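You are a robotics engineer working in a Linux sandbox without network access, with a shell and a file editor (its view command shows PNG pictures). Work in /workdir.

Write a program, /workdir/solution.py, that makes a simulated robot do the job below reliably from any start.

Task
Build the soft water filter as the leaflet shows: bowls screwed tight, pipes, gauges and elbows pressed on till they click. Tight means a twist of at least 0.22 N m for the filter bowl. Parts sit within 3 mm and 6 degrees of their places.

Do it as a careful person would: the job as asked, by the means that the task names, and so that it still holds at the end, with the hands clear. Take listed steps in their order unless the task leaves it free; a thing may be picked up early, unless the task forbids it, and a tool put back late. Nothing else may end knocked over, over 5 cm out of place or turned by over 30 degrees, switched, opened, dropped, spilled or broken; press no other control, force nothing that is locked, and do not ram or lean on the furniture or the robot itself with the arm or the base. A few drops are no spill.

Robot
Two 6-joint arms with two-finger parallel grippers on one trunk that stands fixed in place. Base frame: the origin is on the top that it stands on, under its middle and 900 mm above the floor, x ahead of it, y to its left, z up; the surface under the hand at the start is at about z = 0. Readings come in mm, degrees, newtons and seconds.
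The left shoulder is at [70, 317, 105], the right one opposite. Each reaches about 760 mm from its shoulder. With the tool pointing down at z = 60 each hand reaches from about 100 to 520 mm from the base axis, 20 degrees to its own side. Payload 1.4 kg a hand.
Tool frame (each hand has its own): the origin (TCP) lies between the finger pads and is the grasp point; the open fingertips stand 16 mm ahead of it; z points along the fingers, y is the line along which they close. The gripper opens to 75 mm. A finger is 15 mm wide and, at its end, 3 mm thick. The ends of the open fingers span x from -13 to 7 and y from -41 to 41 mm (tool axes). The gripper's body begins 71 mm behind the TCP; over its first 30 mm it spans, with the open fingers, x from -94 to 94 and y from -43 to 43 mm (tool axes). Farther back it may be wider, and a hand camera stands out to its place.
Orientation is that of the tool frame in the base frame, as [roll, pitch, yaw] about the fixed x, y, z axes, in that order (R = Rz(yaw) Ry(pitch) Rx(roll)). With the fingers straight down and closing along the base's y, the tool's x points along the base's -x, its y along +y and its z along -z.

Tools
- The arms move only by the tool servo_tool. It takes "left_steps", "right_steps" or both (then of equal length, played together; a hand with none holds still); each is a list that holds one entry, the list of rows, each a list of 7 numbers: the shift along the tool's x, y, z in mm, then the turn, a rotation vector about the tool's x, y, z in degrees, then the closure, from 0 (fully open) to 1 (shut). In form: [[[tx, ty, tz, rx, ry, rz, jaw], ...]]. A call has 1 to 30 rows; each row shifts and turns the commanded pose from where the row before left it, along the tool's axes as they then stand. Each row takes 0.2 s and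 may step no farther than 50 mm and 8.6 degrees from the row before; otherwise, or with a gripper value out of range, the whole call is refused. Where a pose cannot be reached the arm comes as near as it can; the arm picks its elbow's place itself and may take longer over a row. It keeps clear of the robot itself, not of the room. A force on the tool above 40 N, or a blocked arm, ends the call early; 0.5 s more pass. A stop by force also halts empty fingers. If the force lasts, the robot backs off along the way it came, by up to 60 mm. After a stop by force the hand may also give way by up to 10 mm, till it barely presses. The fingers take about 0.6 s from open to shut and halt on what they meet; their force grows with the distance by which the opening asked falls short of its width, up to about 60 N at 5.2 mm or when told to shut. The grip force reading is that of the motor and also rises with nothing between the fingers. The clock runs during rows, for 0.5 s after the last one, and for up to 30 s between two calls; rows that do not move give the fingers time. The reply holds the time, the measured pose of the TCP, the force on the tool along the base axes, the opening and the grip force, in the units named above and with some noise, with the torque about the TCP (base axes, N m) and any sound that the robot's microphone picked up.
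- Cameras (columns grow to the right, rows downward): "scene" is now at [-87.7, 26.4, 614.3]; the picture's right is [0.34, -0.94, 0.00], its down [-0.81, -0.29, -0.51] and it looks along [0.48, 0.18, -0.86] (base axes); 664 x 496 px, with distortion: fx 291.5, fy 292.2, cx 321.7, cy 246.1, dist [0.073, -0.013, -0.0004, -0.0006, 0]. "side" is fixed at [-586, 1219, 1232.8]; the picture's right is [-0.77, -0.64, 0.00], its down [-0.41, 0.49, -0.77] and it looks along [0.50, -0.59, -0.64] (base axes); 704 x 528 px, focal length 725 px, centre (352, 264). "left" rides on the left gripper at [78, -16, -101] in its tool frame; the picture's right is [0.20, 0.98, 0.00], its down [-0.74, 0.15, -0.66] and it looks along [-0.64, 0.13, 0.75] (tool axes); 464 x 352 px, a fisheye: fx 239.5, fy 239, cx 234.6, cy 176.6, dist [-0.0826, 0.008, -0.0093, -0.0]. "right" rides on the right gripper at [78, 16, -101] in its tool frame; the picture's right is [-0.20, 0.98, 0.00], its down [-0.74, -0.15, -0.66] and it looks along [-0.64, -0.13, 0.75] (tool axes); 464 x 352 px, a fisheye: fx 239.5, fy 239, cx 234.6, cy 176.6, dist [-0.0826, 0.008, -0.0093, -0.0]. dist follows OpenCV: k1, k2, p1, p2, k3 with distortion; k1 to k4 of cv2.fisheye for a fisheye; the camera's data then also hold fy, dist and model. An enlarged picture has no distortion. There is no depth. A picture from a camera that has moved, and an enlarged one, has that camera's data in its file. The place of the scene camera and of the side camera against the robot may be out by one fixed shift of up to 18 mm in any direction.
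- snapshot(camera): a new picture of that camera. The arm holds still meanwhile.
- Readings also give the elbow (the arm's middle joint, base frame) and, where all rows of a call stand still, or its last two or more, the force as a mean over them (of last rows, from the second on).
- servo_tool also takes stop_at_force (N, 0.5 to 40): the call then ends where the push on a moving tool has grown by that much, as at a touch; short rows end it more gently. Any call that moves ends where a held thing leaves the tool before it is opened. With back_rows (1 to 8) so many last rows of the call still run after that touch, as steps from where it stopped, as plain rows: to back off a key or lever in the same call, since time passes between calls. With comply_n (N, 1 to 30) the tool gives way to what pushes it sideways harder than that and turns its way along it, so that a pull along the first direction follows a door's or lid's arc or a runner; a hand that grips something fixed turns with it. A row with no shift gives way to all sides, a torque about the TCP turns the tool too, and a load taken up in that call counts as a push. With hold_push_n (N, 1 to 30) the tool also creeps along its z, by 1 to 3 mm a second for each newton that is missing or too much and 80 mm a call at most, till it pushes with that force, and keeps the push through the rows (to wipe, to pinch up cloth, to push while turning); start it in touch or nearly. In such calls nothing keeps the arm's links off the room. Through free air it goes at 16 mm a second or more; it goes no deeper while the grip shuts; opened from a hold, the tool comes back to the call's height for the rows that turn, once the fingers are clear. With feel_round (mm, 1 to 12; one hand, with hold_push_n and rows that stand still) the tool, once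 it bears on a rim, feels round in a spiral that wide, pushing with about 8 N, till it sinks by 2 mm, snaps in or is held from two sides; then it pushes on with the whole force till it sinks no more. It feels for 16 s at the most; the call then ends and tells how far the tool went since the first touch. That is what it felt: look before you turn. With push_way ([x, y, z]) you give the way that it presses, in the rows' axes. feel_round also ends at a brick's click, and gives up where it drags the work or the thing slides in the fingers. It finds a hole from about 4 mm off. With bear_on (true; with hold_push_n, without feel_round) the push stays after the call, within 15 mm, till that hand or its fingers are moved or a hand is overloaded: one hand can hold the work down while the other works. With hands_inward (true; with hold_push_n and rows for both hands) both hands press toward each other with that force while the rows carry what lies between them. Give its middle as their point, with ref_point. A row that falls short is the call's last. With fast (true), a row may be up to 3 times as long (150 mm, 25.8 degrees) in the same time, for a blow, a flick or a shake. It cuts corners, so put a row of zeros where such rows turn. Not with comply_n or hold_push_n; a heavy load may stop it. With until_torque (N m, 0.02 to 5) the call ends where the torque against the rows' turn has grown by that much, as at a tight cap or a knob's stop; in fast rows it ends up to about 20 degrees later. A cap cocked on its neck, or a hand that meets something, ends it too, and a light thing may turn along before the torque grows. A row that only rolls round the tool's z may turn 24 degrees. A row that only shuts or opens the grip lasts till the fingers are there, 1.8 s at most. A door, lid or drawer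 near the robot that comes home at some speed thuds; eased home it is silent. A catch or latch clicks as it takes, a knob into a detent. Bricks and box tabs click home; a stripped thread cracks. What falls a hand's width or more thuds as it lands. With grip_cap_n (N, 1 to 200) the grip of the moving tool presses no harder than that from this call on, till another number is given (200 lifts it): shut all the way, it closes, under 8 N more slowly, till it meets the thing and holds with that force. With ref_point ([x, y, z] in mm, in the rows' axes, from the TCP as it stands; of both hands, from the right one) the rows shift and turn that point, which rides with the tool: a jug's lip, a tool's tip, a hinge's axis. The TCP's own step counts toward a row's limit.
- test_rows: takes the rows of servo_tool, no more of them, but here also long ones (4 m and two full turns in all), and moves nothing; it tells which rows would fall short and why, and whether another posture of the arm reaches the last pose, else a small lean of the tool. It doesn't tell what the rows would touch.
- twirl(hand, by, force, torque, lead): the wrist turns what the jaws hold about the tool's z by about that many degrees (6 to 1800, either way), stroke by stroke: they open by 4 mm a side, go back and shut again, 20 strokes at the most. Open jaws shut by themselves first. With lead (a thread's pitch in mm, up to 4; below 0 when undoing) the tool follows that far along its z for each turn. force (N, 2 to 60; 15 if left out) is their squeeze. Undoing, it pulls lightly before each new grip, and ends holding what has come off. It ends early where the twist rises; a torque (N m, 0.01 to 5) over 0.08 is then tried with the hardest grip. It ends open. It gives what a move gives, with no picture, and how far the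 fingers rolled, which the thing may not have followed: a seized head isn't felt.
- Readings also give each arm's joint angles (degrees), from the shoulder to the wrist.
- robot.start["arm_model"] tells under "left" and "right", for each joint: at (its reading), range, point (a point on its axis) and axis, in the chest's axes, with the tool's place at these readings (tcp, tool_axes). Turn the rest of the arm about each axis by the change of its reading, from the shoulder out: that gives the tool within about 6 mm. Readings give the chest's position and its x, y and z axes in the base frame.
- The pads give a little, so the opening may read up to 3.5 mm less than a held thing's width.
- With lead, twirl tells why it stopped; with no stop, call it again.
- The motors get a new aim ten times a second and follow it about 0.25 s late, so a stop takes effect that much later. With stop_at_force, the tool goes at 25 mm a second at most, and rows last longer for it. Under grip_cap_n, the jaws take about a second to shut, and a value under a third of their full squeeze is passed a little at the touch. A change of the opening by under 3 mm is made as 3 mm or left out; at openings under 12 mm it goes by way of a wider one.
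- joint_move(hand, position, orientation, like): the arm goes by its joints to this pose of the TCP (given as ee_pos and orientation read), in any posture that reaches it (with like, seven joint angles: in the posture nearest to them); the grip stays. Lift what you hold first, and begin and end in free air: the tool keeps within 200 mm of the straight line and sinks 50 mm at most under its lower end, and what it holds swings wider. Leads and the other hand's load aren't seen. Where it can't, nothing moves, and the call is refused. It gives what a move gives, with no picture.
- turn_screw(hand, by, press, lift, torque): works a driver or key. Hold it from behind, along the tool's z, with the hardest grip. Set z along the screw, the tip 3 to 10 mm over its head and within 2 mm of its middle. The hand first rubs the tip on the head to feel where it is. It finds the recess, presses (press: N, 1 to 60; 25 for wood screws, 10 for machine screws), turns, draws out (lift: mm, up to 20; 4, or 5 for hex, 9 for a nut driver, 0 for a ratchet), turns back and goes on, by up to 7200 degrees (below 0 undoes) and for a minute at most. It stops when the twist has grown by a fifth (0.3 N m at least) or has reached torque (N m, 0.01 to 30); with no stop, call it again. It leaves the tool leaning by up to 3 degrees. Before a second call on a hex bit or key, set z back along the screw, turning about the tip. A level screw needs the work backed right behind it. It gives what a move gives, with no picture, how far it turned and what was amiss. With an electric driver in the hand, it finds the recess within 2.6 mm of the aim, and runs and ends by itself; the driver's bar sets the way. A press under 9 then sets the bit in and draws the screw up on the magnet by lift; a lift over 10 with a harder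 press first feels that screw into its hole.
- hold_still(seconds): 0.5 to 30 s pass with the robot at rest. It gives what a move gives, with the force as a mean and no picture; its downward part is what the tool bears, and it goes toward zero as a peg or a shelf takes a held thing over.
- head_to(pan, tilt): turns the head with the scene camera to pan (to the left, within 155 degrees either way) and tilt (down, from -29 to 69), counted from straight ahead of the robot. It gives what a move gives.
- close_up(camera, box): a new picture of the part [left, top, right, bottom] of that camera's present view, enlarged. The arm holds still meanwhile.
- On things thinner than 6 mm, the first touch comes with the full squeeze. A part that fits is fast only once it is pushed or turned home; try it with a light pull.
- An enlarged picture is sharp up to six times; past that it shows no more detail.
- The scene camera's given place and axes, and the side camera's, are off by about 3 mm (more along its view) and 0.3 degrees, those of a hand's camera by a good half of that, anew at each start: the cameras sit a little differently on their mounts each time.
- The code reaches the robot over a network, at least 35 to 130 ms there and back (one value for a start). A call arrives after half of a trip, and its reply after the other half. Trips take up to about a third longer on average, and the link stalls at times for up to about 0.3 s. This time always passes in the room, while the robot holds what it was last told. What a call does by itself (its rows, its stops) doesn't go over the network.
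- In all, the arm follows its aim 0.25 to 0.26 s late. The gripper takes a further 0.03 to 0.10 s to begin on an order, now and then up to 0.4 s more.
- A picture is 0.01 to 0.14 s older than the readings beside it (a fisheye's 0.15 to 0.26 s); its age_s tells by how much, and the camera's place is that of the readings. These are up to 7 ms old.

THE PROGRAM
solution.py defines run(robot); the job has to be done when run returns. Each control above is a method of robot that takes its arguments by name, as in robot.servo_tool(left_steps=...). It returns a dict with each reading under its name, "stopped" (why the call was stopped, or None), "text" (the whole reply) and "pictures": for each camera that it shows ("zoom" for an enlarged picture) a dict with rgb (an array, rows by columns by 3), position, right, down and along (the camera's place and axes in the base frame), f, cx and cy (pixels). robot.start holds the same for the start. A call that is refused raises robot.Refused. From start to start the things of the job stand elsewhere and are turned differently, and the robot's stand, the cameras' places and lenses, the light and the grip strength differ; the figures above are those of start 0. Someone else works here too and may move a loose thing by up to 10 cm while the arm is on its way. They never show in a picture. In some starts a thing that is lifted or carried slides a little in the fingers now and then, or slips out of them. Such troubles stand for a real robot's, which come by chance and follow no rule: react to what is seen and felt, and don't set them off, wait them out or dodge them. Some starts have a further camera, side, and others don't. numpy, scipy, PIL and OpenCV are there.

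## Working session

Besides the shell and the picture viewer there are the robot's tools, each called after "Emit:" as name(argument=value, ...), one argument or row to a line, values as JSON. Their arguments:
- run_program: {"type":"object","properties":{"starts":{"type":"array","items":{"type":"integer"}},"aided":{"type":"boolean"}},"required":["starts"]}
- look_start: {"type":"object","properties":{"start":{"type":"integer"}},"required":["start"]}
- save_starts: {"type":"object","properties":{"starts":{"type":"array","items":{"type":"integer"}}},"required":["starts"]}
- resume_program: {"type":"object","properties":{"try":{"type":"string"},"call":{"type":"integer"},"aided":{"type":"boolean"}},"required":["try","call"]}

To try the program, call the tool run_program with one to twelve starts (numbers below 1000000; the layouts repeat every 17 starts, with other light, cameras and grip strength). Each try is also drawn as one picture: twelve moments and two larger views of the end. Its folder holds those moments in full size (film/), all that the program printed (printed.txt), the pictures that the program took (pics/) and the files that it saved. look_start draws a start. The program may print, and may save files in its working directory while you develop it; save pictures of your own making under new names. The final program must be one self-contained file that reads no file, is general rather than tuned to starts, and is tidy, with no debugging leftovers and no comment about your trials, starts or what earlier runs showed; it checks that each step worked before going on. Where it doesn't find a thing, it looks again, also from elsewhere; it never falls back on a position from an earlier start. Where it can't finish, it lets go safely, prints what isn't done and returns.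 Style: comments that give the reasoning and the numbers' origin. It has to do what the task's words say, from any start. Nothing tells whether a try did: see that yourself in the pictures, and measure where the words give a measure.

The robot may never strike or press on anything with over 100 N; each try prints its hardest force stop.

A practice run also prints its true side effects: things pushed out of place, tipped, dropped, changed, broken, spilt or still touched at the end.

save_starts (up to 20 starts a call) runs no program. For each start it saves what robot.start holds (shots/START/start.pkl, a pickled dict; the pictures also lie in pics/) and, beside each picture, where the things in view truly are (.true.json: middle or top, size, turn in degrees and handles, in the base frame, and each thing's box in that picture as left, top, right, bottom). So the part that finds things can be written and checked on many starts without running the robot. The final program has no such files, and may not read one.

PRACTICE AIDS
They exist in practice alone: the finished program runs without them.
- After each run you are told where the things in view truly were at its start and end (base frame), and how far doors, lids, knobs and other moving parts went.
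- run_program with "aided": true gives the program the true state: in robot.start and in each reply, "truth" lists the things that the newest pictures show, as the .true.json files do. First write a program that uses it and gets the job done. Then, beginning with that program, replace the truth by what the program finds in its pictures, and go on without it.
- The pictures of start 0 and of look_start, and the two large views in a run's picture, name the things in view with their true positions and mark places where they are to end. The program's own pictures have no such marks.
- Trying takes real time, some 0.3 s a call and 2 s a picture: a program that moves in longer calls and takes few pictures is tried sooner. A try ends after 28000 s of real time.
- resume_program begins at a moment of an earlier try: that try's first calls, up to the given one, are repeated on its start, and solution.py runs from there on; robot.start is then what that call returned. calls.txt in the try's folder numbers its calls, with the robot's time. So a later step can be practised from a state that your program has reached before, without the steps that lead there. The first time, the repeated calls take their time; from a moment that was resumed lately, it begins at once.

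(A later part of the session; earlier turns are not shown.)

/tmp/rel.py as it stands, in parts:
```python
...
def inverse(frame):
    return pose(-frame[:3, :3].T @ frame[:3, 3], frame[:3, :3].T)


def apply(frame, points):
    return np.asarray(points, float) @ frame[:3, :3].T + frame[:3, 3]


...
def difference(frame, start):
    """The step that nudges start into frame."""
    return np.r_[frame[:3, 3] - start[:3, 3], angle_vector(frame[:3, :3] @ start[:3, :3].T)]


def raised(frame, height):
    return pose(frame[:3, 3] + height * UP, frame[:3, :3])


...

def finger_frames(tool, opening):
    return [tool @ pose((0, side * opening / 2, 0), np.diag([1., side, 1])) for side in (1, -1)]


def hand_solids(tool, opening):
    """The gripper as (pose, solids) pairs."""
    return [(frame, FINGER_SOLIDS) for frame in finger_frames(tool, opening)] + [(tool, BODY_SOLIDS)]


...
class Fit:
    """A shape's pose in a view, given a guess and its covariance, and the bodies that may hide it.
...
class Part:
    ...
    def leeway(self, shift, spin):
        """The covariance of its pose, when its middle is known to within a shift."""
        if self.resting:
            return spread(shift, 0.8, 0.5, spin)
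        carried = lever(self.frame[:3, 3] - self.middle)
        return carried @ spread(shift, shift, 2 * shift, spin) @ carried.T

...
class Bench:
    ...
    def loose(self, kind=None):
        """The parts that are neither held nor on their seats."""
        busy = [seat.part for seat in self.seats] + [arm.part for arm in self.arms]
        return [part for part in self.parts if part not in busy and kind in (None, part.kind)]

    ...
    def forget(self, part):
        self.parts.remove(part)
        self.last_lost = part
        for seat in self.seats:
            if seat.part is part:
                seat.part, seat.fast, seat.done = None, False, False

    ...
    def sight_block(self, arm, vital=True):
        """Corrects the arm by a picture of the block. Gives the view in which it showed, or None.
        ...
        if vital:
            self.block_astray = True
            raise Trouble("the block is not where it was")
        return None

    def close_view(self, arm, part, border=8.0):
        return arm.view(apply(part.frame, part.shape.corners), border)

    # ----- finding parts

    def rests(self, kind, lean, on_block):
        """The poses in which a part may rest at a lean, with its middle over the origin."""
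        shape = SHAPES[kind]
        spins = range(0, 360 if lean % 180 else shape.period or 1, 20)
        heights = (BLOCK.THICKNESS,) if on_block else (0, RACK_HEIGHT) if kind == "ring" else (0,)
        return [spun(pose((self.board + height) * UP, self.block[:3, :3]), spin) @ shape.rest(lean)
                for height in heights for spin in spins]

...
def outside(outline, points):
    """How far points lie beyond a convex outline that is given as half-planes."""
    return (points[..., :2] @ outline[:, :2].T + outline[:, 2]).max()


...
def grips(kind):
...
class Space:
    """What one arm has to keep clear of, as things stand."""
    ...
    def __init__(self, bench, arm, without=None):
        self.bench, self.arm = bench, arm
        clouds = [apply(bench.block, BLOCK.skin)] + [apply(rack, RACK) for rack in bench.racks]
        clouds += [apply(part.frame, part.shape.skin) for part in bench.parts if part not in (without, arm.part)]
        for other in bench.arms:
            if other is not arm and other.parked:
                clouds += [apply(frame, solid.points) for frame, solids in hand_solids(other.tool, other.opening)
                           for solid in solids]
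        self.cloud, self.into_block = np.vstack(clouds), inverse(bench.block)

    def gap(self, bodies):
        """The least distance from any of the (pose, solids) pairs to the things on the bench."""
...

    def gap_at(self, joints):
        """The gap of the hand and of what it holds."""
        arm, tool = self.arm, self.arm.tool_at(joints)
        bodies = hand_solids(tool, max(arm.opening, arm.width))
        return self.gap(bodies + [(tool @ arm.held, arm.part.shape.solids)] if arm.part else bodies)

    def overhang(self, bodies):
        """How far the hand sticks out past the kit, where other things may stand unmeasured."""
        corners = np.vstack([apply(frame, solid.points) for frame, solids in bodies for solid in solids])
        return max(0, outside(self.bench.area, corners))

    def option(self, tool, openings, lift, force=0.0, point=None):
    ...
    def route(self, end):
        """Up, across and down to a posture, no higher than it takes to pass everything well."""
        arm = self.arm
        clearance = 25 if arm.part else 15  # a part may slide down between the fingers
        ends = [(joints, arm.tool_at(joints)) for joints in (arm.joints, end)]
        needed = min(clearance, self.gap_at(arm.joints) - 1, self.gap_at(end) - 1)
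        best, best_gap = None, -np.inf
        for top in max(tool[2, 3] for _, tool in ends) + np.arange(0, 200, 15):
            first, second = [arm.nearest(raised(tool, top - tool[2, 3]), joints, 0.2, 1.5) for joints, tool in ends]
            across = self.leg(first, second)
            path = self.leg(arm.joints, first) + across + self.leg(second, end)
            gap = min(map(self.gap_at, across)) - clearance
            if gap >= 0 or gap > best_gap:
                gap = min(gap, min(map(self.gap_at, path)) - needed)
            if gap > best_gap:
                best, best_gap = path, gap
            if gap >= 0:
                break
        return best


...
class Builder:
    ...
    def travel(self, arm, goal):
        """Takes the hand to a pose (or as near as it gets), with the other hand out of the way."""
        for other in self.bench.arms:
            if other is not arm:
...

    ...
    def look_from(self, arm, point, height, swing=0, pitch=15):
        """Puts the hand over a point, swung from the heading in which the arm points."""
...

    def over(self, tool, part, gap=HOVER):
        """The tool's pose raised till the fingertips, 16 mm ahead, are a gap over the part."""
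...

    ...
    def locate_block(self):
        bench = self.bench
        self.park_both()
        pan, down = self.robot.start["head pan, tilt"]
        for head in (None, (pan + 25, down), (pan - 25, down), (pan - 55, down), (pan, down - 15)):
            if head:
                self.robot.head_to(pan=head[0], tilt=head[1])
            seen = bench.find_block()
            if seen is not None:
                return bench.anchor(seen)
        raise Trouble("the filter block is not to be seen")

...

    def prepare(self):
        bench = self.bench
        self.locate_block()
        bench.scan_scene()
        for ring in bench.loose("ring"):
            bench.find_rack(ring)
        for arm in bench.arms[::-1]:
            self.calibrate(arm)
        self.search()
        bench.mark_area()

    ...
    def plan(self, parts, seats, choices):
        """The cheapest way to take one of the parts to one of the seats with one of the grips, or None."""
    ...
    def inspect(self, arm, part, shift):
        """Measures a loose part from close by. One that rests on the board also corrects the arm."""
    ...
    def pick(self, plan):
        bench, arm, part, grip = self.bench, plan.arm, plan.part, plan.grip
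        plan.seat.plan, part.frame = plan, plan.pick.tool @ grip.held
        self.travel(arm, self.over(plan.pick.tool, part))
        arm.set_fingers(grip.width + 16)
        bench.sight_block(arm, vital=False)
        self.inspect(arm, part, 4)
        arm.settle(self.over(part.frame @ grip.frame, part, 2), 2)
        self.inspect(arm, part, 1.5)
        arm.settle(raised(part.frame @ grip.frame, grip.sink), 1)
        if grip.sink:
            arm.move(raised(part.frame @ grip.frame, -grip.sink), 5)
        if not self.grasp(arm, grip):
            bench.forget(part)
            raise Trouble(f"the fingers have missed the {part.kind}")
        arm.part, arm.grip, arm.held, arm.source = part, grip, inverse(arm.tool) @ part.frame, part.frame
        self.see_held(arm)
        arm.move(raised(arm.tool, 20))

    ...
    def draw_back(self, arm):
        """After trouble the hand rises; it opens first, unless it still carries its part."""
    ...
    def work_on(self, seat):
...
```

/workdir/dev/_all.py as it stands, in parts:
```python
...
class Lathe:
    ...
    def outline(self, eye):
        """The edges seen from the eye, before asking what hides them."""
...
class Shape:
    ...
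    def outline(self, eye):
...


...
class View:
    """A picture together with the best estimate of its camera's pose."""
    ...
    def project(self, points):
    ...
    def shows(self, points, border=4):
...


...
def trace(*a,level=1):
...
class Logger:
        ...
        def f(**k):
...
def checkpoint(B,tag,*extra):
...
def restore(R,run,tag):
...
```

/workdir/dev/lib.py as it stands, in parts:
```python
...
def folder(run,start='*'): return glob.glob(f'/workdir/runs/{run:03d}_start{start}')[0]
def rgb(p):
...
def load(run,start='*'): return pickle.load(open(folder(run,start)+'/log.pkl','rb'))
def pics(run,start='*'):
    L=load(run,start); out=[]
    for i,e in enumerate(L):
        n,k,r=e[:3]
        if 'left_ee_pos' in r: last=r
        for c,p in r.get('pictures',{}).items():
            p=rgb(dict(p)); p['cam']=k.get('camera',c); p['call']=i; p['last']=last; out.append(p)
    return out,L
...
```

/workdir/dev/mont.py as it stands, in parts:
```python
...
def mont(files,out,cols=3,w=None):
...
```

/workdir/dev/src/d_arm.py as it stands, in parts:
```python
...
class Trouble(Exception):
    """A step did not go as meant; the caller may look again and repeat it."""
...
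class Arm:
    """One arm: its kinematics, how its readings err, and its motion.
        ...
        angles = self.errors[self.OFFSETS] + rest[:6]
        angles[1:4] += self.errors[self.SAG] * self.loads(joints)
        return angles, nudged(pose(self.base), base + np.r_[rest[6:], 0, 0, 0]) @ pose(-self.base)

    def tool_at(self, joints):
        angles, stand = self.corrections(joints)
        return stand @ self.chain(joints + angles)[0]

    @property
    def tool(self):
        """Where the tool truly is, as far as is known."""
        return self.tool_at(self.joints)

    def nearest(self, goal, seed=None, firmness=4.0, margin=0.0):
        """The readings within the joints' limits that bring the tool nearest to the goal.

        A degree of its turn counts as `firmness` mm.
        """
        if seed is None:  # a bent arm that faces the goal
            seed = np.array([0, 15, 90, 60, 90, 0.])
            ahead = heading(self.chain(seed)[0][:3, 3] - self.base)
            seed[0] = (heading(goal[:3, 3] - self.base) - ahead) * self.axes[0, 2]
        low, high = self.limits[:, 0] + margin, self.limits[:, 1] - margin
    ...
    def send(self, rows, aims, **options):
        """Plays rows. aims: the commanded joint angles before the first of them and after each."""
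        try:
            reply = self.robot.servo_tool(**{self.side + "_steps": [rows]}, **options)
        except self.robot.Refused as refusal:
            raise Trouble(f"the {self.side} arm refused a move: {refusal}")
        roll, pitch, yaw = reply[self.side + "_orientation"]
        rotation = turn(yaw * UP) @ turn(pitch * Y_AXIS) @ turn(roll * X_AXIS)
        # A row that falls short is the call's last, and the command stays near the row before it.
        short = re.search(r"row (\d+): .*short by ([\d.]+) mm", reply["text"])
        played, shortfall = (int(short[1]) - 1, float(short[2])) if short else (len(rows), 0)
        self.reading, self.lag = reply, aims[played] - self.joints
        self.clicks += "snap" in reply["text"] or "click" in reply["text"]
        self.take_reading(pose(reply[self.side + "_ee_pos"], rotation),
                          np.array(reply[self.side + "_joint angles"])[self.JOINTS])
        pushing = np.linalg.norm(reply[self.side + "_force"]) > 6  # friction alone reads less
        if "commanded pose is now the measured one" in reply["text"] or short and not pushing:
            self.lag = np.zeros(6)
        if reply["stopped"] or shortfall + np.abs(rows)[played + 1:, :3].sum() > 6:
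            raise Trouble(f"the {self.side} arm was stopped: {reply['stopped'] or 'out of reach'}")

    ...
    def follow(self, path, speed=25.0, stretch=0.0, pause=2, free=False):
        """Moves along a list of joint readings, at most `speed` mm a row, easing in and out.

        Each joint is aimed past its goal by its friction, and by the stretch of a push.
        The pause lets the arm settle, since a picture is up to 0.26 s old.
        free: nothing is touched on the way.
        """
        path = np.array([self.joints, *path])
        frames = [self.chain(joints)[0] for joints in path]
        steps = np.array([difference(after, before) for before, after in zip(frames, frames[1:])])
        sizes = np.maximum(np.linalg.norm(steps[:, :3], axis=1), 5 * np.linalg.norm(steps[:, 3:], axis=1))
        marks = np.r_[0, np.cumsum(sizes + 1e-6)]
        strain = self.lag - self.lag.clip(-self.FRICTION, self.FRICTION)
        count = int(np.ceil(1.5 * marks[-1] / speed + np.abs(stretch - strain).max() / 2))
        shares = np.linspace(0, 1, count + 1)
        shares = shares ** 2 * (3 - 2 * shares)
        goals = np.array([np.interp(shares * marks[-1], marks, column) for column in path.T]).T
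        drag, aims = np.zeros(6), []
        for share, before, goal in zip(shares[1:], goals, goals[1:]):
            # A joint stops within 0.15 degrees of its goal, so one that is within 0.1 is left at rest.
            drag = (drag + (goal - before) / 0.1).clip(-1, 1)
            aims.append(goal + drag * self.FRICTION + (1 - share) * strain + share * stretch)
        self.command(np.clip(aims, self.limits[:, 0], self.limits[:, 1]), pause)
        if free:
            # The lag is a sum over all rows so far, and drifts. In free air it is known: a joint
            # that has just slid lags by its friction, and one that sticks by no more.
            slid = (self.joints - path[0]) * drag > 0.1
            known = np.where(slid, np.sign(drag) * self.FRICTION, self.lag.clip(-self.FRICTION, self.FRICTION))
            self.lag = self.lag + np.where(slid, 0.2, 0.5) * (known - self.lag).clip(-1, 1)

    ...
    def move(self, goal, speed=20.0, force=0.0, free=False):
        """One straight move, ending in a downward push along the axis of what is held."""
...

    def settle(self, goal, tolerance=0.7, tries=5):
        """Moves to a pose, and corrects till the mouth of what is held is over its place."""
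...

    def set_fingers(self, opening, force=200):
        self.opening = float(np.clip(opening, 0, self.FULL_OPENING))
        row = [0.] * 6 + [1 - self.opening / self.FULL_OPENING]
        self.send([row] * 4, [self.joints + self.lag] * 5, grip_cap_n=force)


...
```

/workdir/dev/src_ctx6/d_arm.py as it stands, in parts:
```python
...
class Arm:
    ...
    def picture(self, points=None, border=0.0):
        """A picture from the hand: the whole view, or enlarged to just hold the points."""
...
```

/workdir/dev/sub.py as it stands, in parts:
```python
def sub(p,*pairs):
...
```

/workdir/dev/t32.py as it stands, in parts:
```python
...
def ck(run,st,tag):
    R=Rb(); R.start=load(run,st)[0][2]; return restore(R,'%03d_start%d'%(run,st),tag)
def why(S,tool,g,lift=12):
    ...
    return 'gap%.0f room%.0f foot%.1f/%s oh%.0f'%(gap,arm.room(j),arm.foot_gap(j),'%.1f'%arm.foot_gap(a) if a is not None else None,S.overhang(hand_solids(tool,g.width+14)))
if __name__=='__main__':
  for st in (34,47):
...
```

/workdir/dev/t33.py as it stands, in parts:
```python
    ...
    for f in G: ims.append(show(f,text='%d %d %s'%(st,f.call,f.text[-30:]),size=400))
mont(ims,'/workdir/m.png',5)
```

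```bash
cd /workdir/dev; cat > /tmp/ed.py <<'E'
from sub import sub
sub('d_arm.py',
'''    @property
    def twist(self):''','''    @property
    def touching(self):
        """Whether the hand bears on something; friction alone reads less than 6 N."""
        return np.linalg.norm(self.reading[self.side + "_force"]) > 6

    @property
    def twist(self):''',
'''        pushing = np.linalg.norm(reply[self.side + "_force"]) > 6  # friction alone reads less
        if "commanded pose is now the measured one" in reply["text"] or short and not pushing:''',
'''        if "commanded pose is now the measured one" in reply["text"] or short and not self.touching:''',
'''        free: nothing is touched on the way.''','''        free: nothing is meant to be touched on the way.''',
'''        if free:
''','''        if free and not self.touching:
''',
'''    def set_fingers(self''','''    def descend(self, goal, tolerance):
        """Settles lower down, 10 mm at a time, so that anything unforeseen is met with under 14 N."""
        for height in np.arange(0, (self.tool - goal)[2, 3] - 3, 10)[::-1]:
            self.move(raised(goal, height), 12, free=True)
            trace("  descend", height, (self.tool - raised(goal, height))[:3, 3], self.reading[self.side + "_force"], level=2)
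            if self.touching and (self.tool - goal)[2, 3] > height + 4:
                raise Trouble(f"something is in the {self.side} hand's way")
        self.settle(goal, tolerance)

    def set_fingers(self''')
sub('f_plan.py',
'''        self.cloud, self.into_block = np.vstack(clouds), inverse(bench.block)
''','''        self.cloud, self.into_block = np.vstack(clouds), inverse(bench.block)
        self.movable = [(part.middle, part.shape.radius, part.top) for part in bench.loose() if part is not without]
''',
'''    def gap_at(self, joints):
        """The gap of the hand and of what it holds."""
        arm, tool = self.arm, self.arm.tool_at(joints)
        bodies = hand_solids(tool, max(arm.opening, arm.width))
        return self.gap(bodies + [(tool @ arm.held, arm.part.shape.solids)] if arm.part else bodies)

    def overhang(self, bodies):
        """How far the hand sticks out past the kit, where other things may stand unmeasured."""
        corners = np.vstack([apply(frame, solid.points) for frame, solids in bodies for solid in solids])
        return max(0, outside(self.bench.area, corners))
''','''    def loaded_hand(self, joints):
        """The hand and what it holds, as (pose, solids) pairs."""
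        arm, tool = self.arm, self.arm.tool_at(joints)
        bodies = hand_solids(tool, max(arm.opening, arm.width))
        return bodies + [(tool @ arm.held, arm.part.shape.solids)] if arm.part else bodies

    def gap_at(self, joints):
        return self.gap(self.loaded_hand(joints))

    def headroom(self, bodies):
        """How high the bodies are over the loose parts, wherever within 100 mm someone may have put these."""
        points = corners_of(bodies)
        return min([points[np.linalg.norm((points - middle)[:, :2], axis=1) < 100 + radius, 2].min(initial=np.inf) - top
                    for middle, radius, top in self.movable], default=np.inf)

    def overhang(self, bodies):
        """How far the hand sticks out past the kit, where other things may stand unmeasured."""
        return max(0, outside(self.bench.area, corners_of(bodies)))
''',
'''            gap = min(map(self.gap_at, across)) - clearance
''','''            # A part that may be in the way counts for less than one that is known to be.
            headroom = min(self.headroom(self.loaded_hand(joints)) for joints in across)
            gap = min(min(map(self.gap_at, across)) - clearance, (headroom - 10) / 100)
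''')
sub('b_shapes.py',
'''def finger_frames(tool, opening):''','''def corners_of(bodies):
    """The corners of all the solids in (pose, solids) pairs."""
    return np.vstack([apply(frame, solid.points) for frame, solids in bodies for solid in solids])


def finger_frames(tool, opening):''')
sub('f_plan.py','''                clouds += [apply(frame, solid.points) for frame, solids in hand_solids(other.tool, other.opening)
                           for solid in solids]
''','''                clouds.append(corners_of(hand_solids(other.tool, other.opening)))
''')
sub('g_steps.py',
'''        self.travel(arm, self.over(plan.pick.tool, part))
        arm.set_fingers(grip.width + 16)
        bench.sight_block(arm, vital=False)
        self.inspect(arm, part, 4)
        arm.settle(self.over(part.frame @ grip.frame, part, 2), 2)
        self.inspect(arm, part, 1.5)
        arm.settle(raised(part.frame @ grip.frame, grip.sink), 1)
''','''        hover = self.over(plan.pick.tool, part)
        headroom = Space(bench, arm, part).headroom(hand_solids(hover, arm.FULL_OPENING))
        self.travel(arm, raised(hover, max(0, self.HOVER - headroom)))
        arm.set_fingers(grip.width + 16)
        bench.sight_block(arm, vital=False)
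        self.inspect(arm, part, 4)
        bench.check_round(arm, part)
        arm.descend(self.over(part.frame @ grip.frame, part, 2), 2)
        self.inspect(arm, part, 1.5)
        arm.descend(raised(part.frame @ grip.frame, grip.sink), 1)
''',
'''    def prepare(self):''','''    def take_stock(self, point):
        """Looks whether the loose parts round a point are still in their places; any other is sought anew."""
        bench = self.bench
        for part in bench.loose():
            if np.linalg.norm((part.middle - point)[:2]) < 200:
                arm = min(bench.arms, key=lambda arm: np.linalg.norm(arm.base - part.middle))
                self.look_from(arm, part.middle, 170, 0, 10)
                if not bench.confirm(arm, part):
                    bench.forget(part)

    def prepare(self):''',
'''        bench = self.bench
        for arm in bench.arms:
            self.draw_back(arm)
        if bench.block_astray:
            bench.block_astray, bench.block_checked = False, True
            self.locate_block()
''','''        bench = self.bench
        for arm in bench.arms:
            self.draw_back(arm)
        working = [arm.tool[:3, 3] for arm in bench.arms if not arm.parked and not arm.part]
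        if bench.block_astray:
            bench.block_astray, bench.block_checked = False, True
            self.locate_block()
        for point in working:
            self.take_stock(point)
''')
sub('e_bench.py',
'''    # ----- finding parts
''','''    def confirm(self, arm, part):
        """Whether a close-up shows the part where it was."""
        doubt = part.leeway(3, 8) + arm.doubt(part.frame[:3, 3])
        fit = Fit(self.close_view(arm, part, 16), part.shape, part.frame, doubt, self.bodies(part))
        trace("  confirm", part.kind, difference(fit.frame, part.frame), fit)
        return fit.quality > 0.4 or fit.support > 0.85 and fit.seen > 0.5

    def check_round(self, arm, part):
        view = arm.view()
        checkpoint(self, "round %d" % len(self.robot.log), arm, part, view.frame, view.balance)

    # ----- finding parts
''')
E
PYTHONPATH=. python3 /tmp/ed.py; cat > e14.py <<'E'
# rings and cartridges for real; then only hovers over the other parts
Builder.ATTEMPTS=5
def main(R):
    B=Builder(R); B.prepare(); b=B.bench
    for seat in b.seats[:6]:
        checkpoint(B,seat.name); B.work_on(seat)
    class Stop(Exception): pass
    def descend(s,*a): raise Stop
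    Arm.descend=descend
    for part in b.loose():
        seat=next(s for s in b.seats if s.kind==part.kind); plan=B.plan([part],[seat],grips(part.kind))
        try:
            if plan: B.pick(plan)
        except (Stop,Trouble) as e: trace('#',e)
    Arm.descend=None
    B.take_stock(b.block[:3,3]+(50,300,0)); B.take_stock(b.block[:3,3]+(0,-350,0))
E
./b.sh e14.py; python3 release.py /tmp/rel.py
```

```text
unused check_round view
unused check_round part
2327 lines
```

Emit:
run_program(
  starts=[97,92,78,57,61,73],
)

```text
start 97: the program ran to its end; ended at 645 s after 318 calls; force stops 0; side effects: none; picture: runs/039_start97/film.png
truly, at the start (base frame, mm): filter block middle [318.0, 188.0, 35.0], turned -91.0 degrees; sealing ring middle [314.0, -147.0, 19.0], turned -91.0 degrees; sediment cartridge middle [340.0, 488.0, 47.0], turned -91.0 degrees; sealing ring middle [312.0, -232.0, 19.0], turned -91.0 degrees; carbon cartridge middle [342.0, 573.0, 47.0], turned -91.0 degrees; sealing ring middle [412.0, -234.0, 19.0], turned -91.0 degrees; resin cartridge middle [338.0, 403.0, 47.0], turned -91.0 degrees; filter bowl middle [433.0, 400.0, 55.0], turned -91.0 degrees; filter bowl middle [435.0, 485.0, 55.0], turned -91.0 degrees; filter bowl middle [437.0, 570.0, 55.0], turned -91.0 degrees; inlet elbow middle [242.0, 567.0, 26.0], turned -91.0 degrees; outlet elbow middle [222.0, -227.0, 26.0], turned -91.0 degrees; pressure gauge middle [240.0, 490.0, 27.0], turned -91.0 degrees; link pipe middle [238.0, 412.0, 25.0], turned -91.0 degrees; pressure gauge middle [224.0, -150.0, 27.0], turned -91.0 degrees; link pipe middle [415.0, -144.0, 25.0], turned -91.0 degrees
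truly, at the end (base frame, mm): filter block middle [318.0, 188.0, 35.0], turned -91.0 degrees; sealing ring middle [353.0, 278.0, 42.0], turned -21.0 degrees; sediment cartridge middle [352.0, 277.0, 77.0], turned -121.0 degrees; sealing ring middle [350.0, 188.0, 42.0], turned -38.0 degrees; carbon cartridge middle [349.0, 187.0, 77.0], turned -107.0 degrees; sealing ring middle [347.0, 96.0, 42.0], turned -19.0 degrees; resin cartridge middle [347.0, 98.0, 77.0], turned -137.0 degrees; filter bowl middle [433.0, 400.0, 55.0], turned -91.0 degrees; filter bowl middle [435.0, 485.0, 55.0], turned -91.0 degrees; filter bowl middle [437.0, 570.0, 55.0], turned -91.0 degrees; inlet elbow middle [242.0, 567.0, 26.0], turned -91.0 degrees; outlet elbow middle [222.0, -227.0, 26.0], turned -91.0 degrees; pressure gauge middle [240.0, 490.0, 27.0], turned -91.0 degrees; link pipe middle [238.0, 412.0, 25.0], turned -91.0 degrees; pressure gauge middle [224.0, -150.0, 27.0], turned -91.0 degrees; link pipe middle [415.0, -144.0, 25.0], turned -91.0 degrees
cpu 210

start 92: the program ran to its end; ended at 650 s after 334 calls; force stops 0; side effects: none; picture: runs/039_start92/film.png
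truly, at the start (base frame, mm): filter block middle [293.0, 188.0, 35.0], turned -91.0 degrees; sealing ring middle [291.0, -147.0, 19.0], turned -91.0 degrees; sediment cartridge middle [314.0, 487.0, 47.0], turned -91.0 degrees; sealing ring middle [289.0, -232.0, 19.0], turned -91.0 degrees; carbon cartridge middle [316.0, 572.0, 47.0], turned -91.0 degrees; sealing ring middle [389.0, -235.0, 19.0], turned -91.0 degrees; resin cartridge middle [313.0, 402.0, 47.0], turned -91.0 degrees; filter bowl middle [408.0, 400.0, 55.0], turned -91.0 degrees; filter bowl middle [409.0, 485.0, 55.0], turned -91.0 degrees; filter bowl middle [411.0, 570.0, 55.0], turned -91.0 degrees; inlet elbow middle [216.0, 567.0, 26.0], turned -91.0 degrees; outlet elbow middle [199.0, -228.0, 26.0], turned -91.0 degrees; pressure gauge middle [214.0, 489.0, 27.0], turned -91.0 degrees; link pipe middle [213.0, 411.0, 25.0], turned -91.0 degrees; pressure gauge middle [201.0, -151.0, 27.0], turned -91.0 degrees; link pipe middle [391.0, -145.0, 25.0], turned -91.0 degrees
truly, at the end (base frame, mm): filter block middle [293.0, 188.0, 35.0], turned -91.0 degrees; sealing ring middle [326.0, 277.0, 42.0], turned -16.0 degrees; sediment cartridge middle [326.0, 277.0, 77.0], turned -143.0 degrees; sealing ring middle [325.0, 186.0, 42.0], turned -79.0 degrees; carbon cartridge middle [324.0, 187.0, 77.0], turned -107.0 degrees; sealing ring middle [323.0, 96.0, 42.0], turned -17.0 degrees; resin cartridge middle [323.0, 97.0, 77.0], turned -151.0 degrees; filter bowl middle [408.0, 400.0, 55.0], turned -91.0 degrees; filter bowl middle [409.0, 485.0, 55.0], turned -91.0 degrees; filter bowl middle [343.0, 533.0, 55.0], turned -91.0 degrees; inlet elbow middle [216.0, 567.0, 26.0],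 turned -91.0 degrees; outlet elbow middle [199.0, -228.0, 26.0], turned -91.0 degrees; pressure gauge middle [214.0, 489.0, 27.0], turned -91.0 degrees; link pipe middle [213.0, 411.0, 25.0], turned -91.0 degrees; pressure gauge middle [201.0, -151.0, 27.0], turned -91.0 degrees; link pipe middle [391.0, -145.0, 25.0], turned -91.0 degrees
cpu 219

start 78: the program ran to its end; ended at 634 s after 325 calls; force stops 0; side effects: none; picture: runs/039_start78/film.png
truly, at the start (base frame, mm): filter block middle [308.0, 189.0, 35.0], turned -91.0 degrees; sealing ring middle [305.0, -146.0, 19.0], turned -91.0 degrees; sediment cartridge middle [330.0, 488.0, 47.0], turned -91.0 degrees; sealing ring middle [303.0, -231.0, 19.0], turned -91.0 degrees; carbon cartridge middle [333.0, 573.0, 47.0], turned -91.0 degrees; sealing ring middle [403.0, -234.0, 19.0], turned -91.0 degrees; resin cartridge middle [328.0, 403.0, 47.0], turned -91.0 degrees; filter bowl middle [423.0, 401.0, 55.0], turned -91.0 degrees; filter bowl middle [425.0, 486.0, 55.0], turned -91.0 degrees; filter bowl middle [427.0, 571.0, 55.0], turned -91.0 degrees; inlet elbow middle [232.0, 568.0, 26.0], turned -91.0 degrees; outlet elbow middle [213.0, -227.0, 26.0], turned -91.0 degrees; pressure gauge middle [231.0, 491.0, 27.0], turned -91.0 degrees; link pipe middle [229.0, 413.0, 25.0], turned -91.0 degrees; pressure gauge middle [215.0, -149.0, 27.0], turned -91.0 degrees; link pipe middle [405.0, -144.0, 25.0], turned -91.0 degrees
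truly, at the end (base frame, mm): filter block middle [308.0, 189.0, 35.0], turned -91.0 degrees; sealing ring middle [344.0, 278.0, 42.0], turned -34.0 degrees; sediment cartridge middle [343.0, 278.0, 77.0], turned -121.0 degrees; sealing ring middle [341.0, 188.0, 42.0], turned -73.0 degrees; carbon cartridge middle [340.0, 188.0, 77.0], turned -106.0 degrees; sealing ring middle [338.0, 98.0, 42.0], turned -18.0 degrees; resin cartridge middle [338.0, 98.0, 77.0], turned -137.0 degrees; filter bowl middle [423.0, 401.0, 55.0], turned -91.0 degrees; filter bowl middle [425.0, 486.0, 55.0], turned -91.0 degrees; filter bowl middle [427.0, 571.0, 55.0], turned -91.0 degrees; inlet elbow middle [232.0, 568.0, 26.0], turned -91.0 degrees; outlet elbow middle [213.0, -227.0, 26.0], turned -91.0 degrees; pressure gauge middle [231.0, 491.0, 27.0], turned -91.0 degrees; link pipe middle [229.0, 413.0, 25.0], turned -91.0 degrees; pressure gauge middle [215.0, -149.0, 27.0], turned -91.0 degrees; link pipe middle [405.0, -144.0, 25.0], turned -91.0 degrees
cpu 216

start 57: the program ran to its end; ended at 653 s after 325 calls; force stops 0; side effects: none; picture: runs/039_start57/film.png
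truly, at the start (base frame, mm): filter block middle [335.0, 180.0, 35.0], turned -90.0 degrees; sealing ring middle [340.0, -155.0, 19.0], turned -90.0 degrees; sediment cartridge middle [350.0, 480.0, 47.0], turned -90.0 degrees; sealing ring middle [340.0, -240.0, 19.0], turned -90.0 degrees; carbon cartridge middle [350.0, 565.0, 47.0], turned -90.0 degrees; sealing ring middle [440.0, -240.0, 19.0], turned -90.0 degrees; resin cartridge middle [350.0, 395.0, 47.0], turned -90.0 degrees; filter bowl middle [445.0, 395.0, 55.0], turned -90.0 degrees; filter bowl middle [445.0, 480.0, 55.0], turned -90.0 degrees; filter bowl middle [445.0, 565.0, 55.0], turned -90.0 degrees; inlet elbow middle [250.0, 558.0, 26.0], turned -90.0 degrees; outlet elbow middle [250.0, -238.0, 26.0], turned -90.0 degrees; pressure gauge middle [250.0, 480.0, 27.0], turned -90.0 degrees; link pipe middle [250.0, 402.0, 25.0], turned -90.0 degrees; pressure gauge middle [250.0, -160.0, 27.0], turned -90.0 degrees; link pipe middle [440.0, -150.0, 25.0], turned -90.0 degrees
truly, at the end (base frame, mm): filter block middle [335.0, 180.0, 35.0], turned -90.0 degrees; sealing ring middle [368.0, 269.0, 42.0], turned -15.0 degrees; sediment cartridge middle [367.0, 271.0, 77.0], turned -120.0 degrees; sealing ring middle [367.0, 180.0, 42.0], turned -46.0 degrees; carbon cartridge middle [367.0, 180.0, 77.0], turned -120.0 degrees; sealing ring middle [366.0, 90.0, 42.0], turned -14.0 degrees; resin cartridge middle [367.0, 89.0, 77.0], turned -135.0 degrees; filter bowl middle [445.0, 395.0, 55.0], turned -90.0 degrees; filter bowl middle [445.0, 480.0, 55.0], turned -90.0 degrees; filter bowl middle [445.0, 565.0, 55.0], turned -90.0 degrees; inlet elbow middle [250.0, 557.0, 26.0],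 turned -90.0 degrees; outlet elbow middle [250.0, -238.0, 26.0], turned -90.0 degrees; pressure gauge middle [250.0, 480.0, 27.0], turned -90.0 degrees; link pipe middle [250.0, 402.0, 25.0], turned -90.0 degrees; pressure gauge middle [250.0, -160.0, 27.0], turned -90.0 degrees; link pipe middle [440.0, -150.0, 25.0], turned -90.0 degrees
cpu 208

start 61: the program ran to its end; ended at 622 s after 321 calls; force stops 0; side effects: none; picture: runs/039_start61/film.png
truly, at the start (base frame, mm): filter block middle [308.0, 189.0, 35.0], turned -91.0 degrees; sealing ring middle [305.0, -146.0, 19.0], turned -91.0 degrees; sediment cartridge middle [330.0, 488.0, 47.0], turned -91.0 degrees; sealing ring middle [303.0, -231.0, 19.0], turned -91.0 degrees; carbon cartridge middle [333.0, 573.0, 47.0], turned -91.0 degrees; sealing ring middle [403.0, -234.0, 19.0], turned -91.0 degrees; resin cartridge middle [328.0, 403.0, 47.0], turned -91.0 degrees; filter bowl middle [423.0, 401.0, 55.0], turned -91.0 degrees; filter bowl middle [425.0, 486.0, 55.0], turned -91.0 degrees; filter bowl middle [427.0, 571.0, 55.0], turned -91.0 degrees; inlet elbow middle [232.0, 568.0, 26.0], turned -91.0 degrees; outlet elbow middle [213.0, -227.0, 26.0], turned -91.0 degrees; pressure gauge middle [231.0, 491.0, 27.0], turned -91.0 degrees; link pipe middle [229.0, 413.0, 25.0], turned -91.0 degrees; pressure gauge middle [215.0, -149.0, 27.0], turned -91.0 degrees; link pipe middle [405.0, -144.0, 25.0], turned -91.0 degrees
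truly, at the end (base frame, mm): filter block middle [308.0, 189.0, 35.0], turned -91.0 degrees; sealing ring middle [343.0, 279.0, 42.0], turned -17.0 degrees; sediment cartridge middle [342.0, 279.0, 77.0], turned -121.0 degrees; sealing ring middle [339.0, 97.0, 42.0], turned -55.0 degrees; carbon cartridge middle [340.0, 188.0, 77.0], turned -107.0 degrees; sealing ring middle [339.0, 188.0, 42.0], turned -15.0 degrees; resin cartridge middle [338.0, 98.0, 77.0], turned -137.0 degrees; filter bowl middle [423.0, 401.0, 55.0], turned -91.0 degrees; filter bowl middle [425.0, 486.0, 55.0], turned -91.0 degrees; filter bowl middle [357.0, 552.0, 55.0], turned -95.0 degrees; inlet elbow middle [232.0, 568.0, 26.0], turned -91.0 degrees; outlet elbow middle [213.0, -227.0, 26.0], turned -91.0 degrees; pressure gauge middle [231.0, 491.0, 27.0], turned -91.0 degrees; link pipe middle [229.0, 413.0, 25.0], turned -91.0 degrees; pressure gauge middle [215.0, -149.0, 27.0], turned -91.0 degrees; link pipe middle [406.0, -144.0, 25.0], turned -91.0 degrees
cpu 214

start 73: the program ran to its end; ended at 612 s after 313 calls; force stops 0; side effects: none; picture: runs/039_start73/film.png
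truly, at the start (base frame, mm): filter block middle [319.0, 191.0, 35.0], turned -90.0 degrees; sealing ring middle [324.0, -144.0, 19.0], turned -90.0 degrees; sediment cartridge middle [334.0, 491.0, 47.0], turned -90.0 degrees; sealing ring middle [324.0, -229.0, 19.0], turned -90.0 degrees; carbon cartridge middle [334.0, 576.0, 47.0], turned -90.0 degrees; sealing ring middle [424.0, -229.0, 19.0], turned -90.0 degrees; resin cartridge middle [334.0, 406.0, 47.0], turned -90.0 degrees; filter bowl middle [429.0, 406.0, 55.0], turned -90.0 degrees; filter bowl middle [429.0, 491.0, 55.0], turned -90.0 degrees; filter bowl middle [429.0, 576.0, 55.0], turned -90.0 degrees; inlet elbow middle [234.0, 568.0, 26.0], turned -90.0 degrees; outlet elbow middle [234.0, -227.0, 26.0], turned -90.0 degrees; pressure gauge middle [234.0, 491.0, 27.0], turned -90.0 degrees; link pipe middle [234.0, 413.0, 25.0], turned -90.0 degrees; pressure gauge middle [234.0, -149.0, 27.0], turned -90.0 degrees; link pipe middle [424.0, -139.0, 25.0], turned -90.0 degrees
truly, at the end (base frame, mm): filter block middle [319.0, 191.0, 35.0], turned -90.0 degrees; sealing ring middle [351.0, 282.0, 42.0], turned -11.0 degrees; sediment cartridge middle [352.0, 282.0, 77.0], turned -120.0 degrees; sealing ring middle [353.0, 191.0, 42.0], turned -60.0 degrees; carbon cartridge middle [351.0, 191.0, 77.0], turned -105.0 degrees; sealing ring middle [351.0, 101.0, 42.0], turned -16.0 degrees; resin cartridge middle [351.0, 101.0, 77.0], turned -150.0 degrees; filter bowl middle [429.0, 406.0, 55.0], turned -90.0 degrees; filter bowl middle [429.0, 491.0, 55.0], turned -90.0 degrees; filter bowl middle [429.0, 576.0, 55.0], turned -90.0 degrees; inlet elbow middle [234.0, 568.0, 26.0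], turned -90.0 degrees; outlet elbow middle [234.0, -227.0, 26.0], turned -90.0 degrees; pressure gauge middle [234.0, 491.0, 27.0], turned -90.0 degrees; link pipe middle [234.0, 413.0, 25.0], turned -90.0 degrees; pressure gauge middle [234.0, -149.0, 27.0], turned -90.0 degrees; link pipe middle [424.0, -139.0, 25.0], turned -90.0 degrees
cpu 209
```

```bash
cd /workdir/dev; grep -h "confirm" ../runs/039_start{92,61,97}/trace.txt | cut -c1-120; grep -h " descend " ../runs/039_start*/trace.txt | wc -l;  grep -h " descend " ../runs/039_start*/trace.txt | shuf -n 12; cat > t52.py <<'E'
from lib import *
import os
class Rb: pass
def rounds(run,st):
    L=load(run,st); out=[]
    for n in sorted(int(f.split('_')[-1][:-4]) for f in glob.glob(folder(run,st)+'/ck_round_*.pkl')):
        R=Rb(); R.start=L[0][2]; b,arm,part,frame,bal=restore(R,'%03d_start%d'%(run,st),'round %d'%n)
        p=rgb(list(L[n-1][2]['pictures'].values())[0]); out.append((n,b,arm,part,View(p,frame,bal)))
    return out
if __name__=='__main__':
    ims=[]
    for n,b,arm,part,v in rounds(39,int(sys.argv[1])):
        im=v.picture['rgb'][...,::-1].copy()
        for o in b.loose():
            X=apply(o.frame,o.shape.outline(apply(inverse(o.frame),v.frame[:3,3]))[:,:3]); X=X[v.shows(X)]
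            for u in v.project(X).astype(int): im[u[1],u[0]]=(0,255,255)
        cv2.putText(im,'%d %s'%(n,part.kind),(3,14),0,.5,(255,255,0),1); ims.append(im)
    mont(ims,'/workdir/m.png',4)
E
python3 t52.py 92
```

```text
 319    confirm link pipe [ 0.5 -1.7  0.1  0.1 -0.2 -0.3] s0.92 c0.81 v1.00 q0.79 n162
 321    confirm bowl [-0.3 -0.1 -1.2 -0.2  0.4  0.1] s0.87 c0.85 v1.00 q0.78 n120
 323    confirm bowl [-0.6  1.  -1.  -0.1  0.4 -0. ] s0.88 c0.76 v1.00 q0.73 n119
 325    confirm gauge [-0.1  0.5  0.3  0.3 -0.2 -0. ] s0.87 c0.97 v1.00 q0.85 n101
 327    confirm inlet elbow [ 0.4 -0.6 -0.1  0.2 -0.2 -0.3] s0.92 c0.86 v1.00 q0.83 n122
 330    confirm link pipe [-0.2 -0.1 -0.5 -0.2 -0.1  0.2] s0.88 c0.87 v1.00 q0.80 n148
 332    confirm outlet elbow [ 0.8 -1.  -1.  -0.1 -0.4  0.8] s0.98 c0.97 v1.00 q0.97 n118
 334    confirm gauge [ 0.1 -1.4  0.7 -0.1 -0.1  0. ] s0.86 c0.98 v1.00 q0.85 n100
 306    confirm bowl [-0.3 -2.4 -1.3 -0.2  0.4  0. ] s0.82 c0.84 v1.00 q0.73 n113
 308    confirm link pipe [-0.4  0.1  0.2  0.2 -0.2  0.2] s0.90 c0.75 v1.00 q0.74 n160
 310    confirm bowl [-1.1 -0.5 -1.5 -0.2  0.3 -0. ] s0.84 c0.73 v1.00 q0.68 n113
 312    confirm gauge [ 0.  -0.4  0.3  0.2 -0.2  0. ] s0.91 c0.95 v1.00 q0.87 n105
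 314    confirm inlet elbow [-0.6 -0.8 -0.5  0.2 -0.2 -0.2] s0.95 c0.84 v1.00 q0.85 n126
 317    confirm outlet elbow [ 0.8 -0.6 -0.1 -0.1 -0.5  0.5] s0.98 c0.97 v1.00 q0.97 n120
 319    confirm link pipe [-0.2 -1.2  0.1 -0.2 -0.2 -0.3] s0.91 c0.82 v1.00 q0.80 n152
 321    confirm gauge [-0.4 -0.6  1.  -0.  -0.2 -0. ] s0.84 c0.95 v1.00 q0.81 n98
 301    confirm link pipe [ 0.8 -1.   0.3  0.3 -0.3 -0.2] s0.93 c0.78 v1.00 q0.79 n167
 303    confirm bowl [-0.1  0.6 -1.3 -0.1  0.4 -0.1] s0.78 c0.83 v1.00 q0.69 n108
 305    confirm bowl [-1.5  2.7 -1.2 -0.1  0.5  0. ] s0.84 c0.79 v1.00 q0.72 n113
 307    confirm inlet elbow [ 0.2  0.2  0.   0.4 -0.2 -0.3] s0.92 c0.81 v1.00 q0.80 n123
 309    confirm gauge [ 0.8 -0.4  0.9  0.2 -0.2 -0. ] s0.87 c0.91 v1.00 q0.82 n101
 311    confirm bowl [-0.3 -0.4 -1.5 -0.   0.3 -0.1] s0.82 c0.71 v1.00 q0.65 n112
 314    confirm outlet elbow [ 0.4 -0.9 -0.  -0.2 -0.5  0.5] s0.99 c0.97 v1.00 q0.97 n121
 316    confirm link pipe [ 0.2 -2.4 -0.3 -0.3 -0.1 -0.2] s0.90 c0.77 v1.00 q0.76 n152
 318    confirm gauge [ 0.8 -1.3  0.8 -0.  -0.2 -0. ] s0.86 c0.90 v1.00 q0.80 n100
192
  91 ~  descend 10.0 [-0.8  0.7 -0.5] [0.5, -1.0, 1.2]
  88 ~  descend 0.00 [ 0.5 -1.7  6.7] [0.3, -0.6, 0.2]
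 119 ~  descend 0.00 [-0.9 -0.7  0.6] [0.5, -0.7, 0.5]
  81 ~  descend 10.0 [-0.8 -0.8  0.3] [-0.6, 0.0, 0.5]
  92 ~  descend 0.00 [-0.7 -0.2 -0.3] [0.0, 0.9, -0.2]
 206 ~  descend 10.0 [-0.1 -0.1 -0.6] [-0.1, 1.2, 0.7]
  97 ~  descend 0.00 [1.1 1.2 1.5] [0.9, -0.2, 1.0]
 128 ~  descend 20.0 [-1.1  0.4 -1.3] [-0.3, 0.3, 1.2]
 165 ~  descend 10.0 [-0.6  0.6 -1.8] [-0.4, -1.2, 0.5]
 168 ~  descend 10.0 [-0.1 -0.5  1.1] [0.5, 0.0, 1.3]
 208 ~  descend 0.00 [-0.2  0.  -0.1] [-0.2, 0.2, 1.0]
 123 ~  descend 0.00 [-0.4  0.1 -1.2] [0.8, -1.3, 0.1]
```

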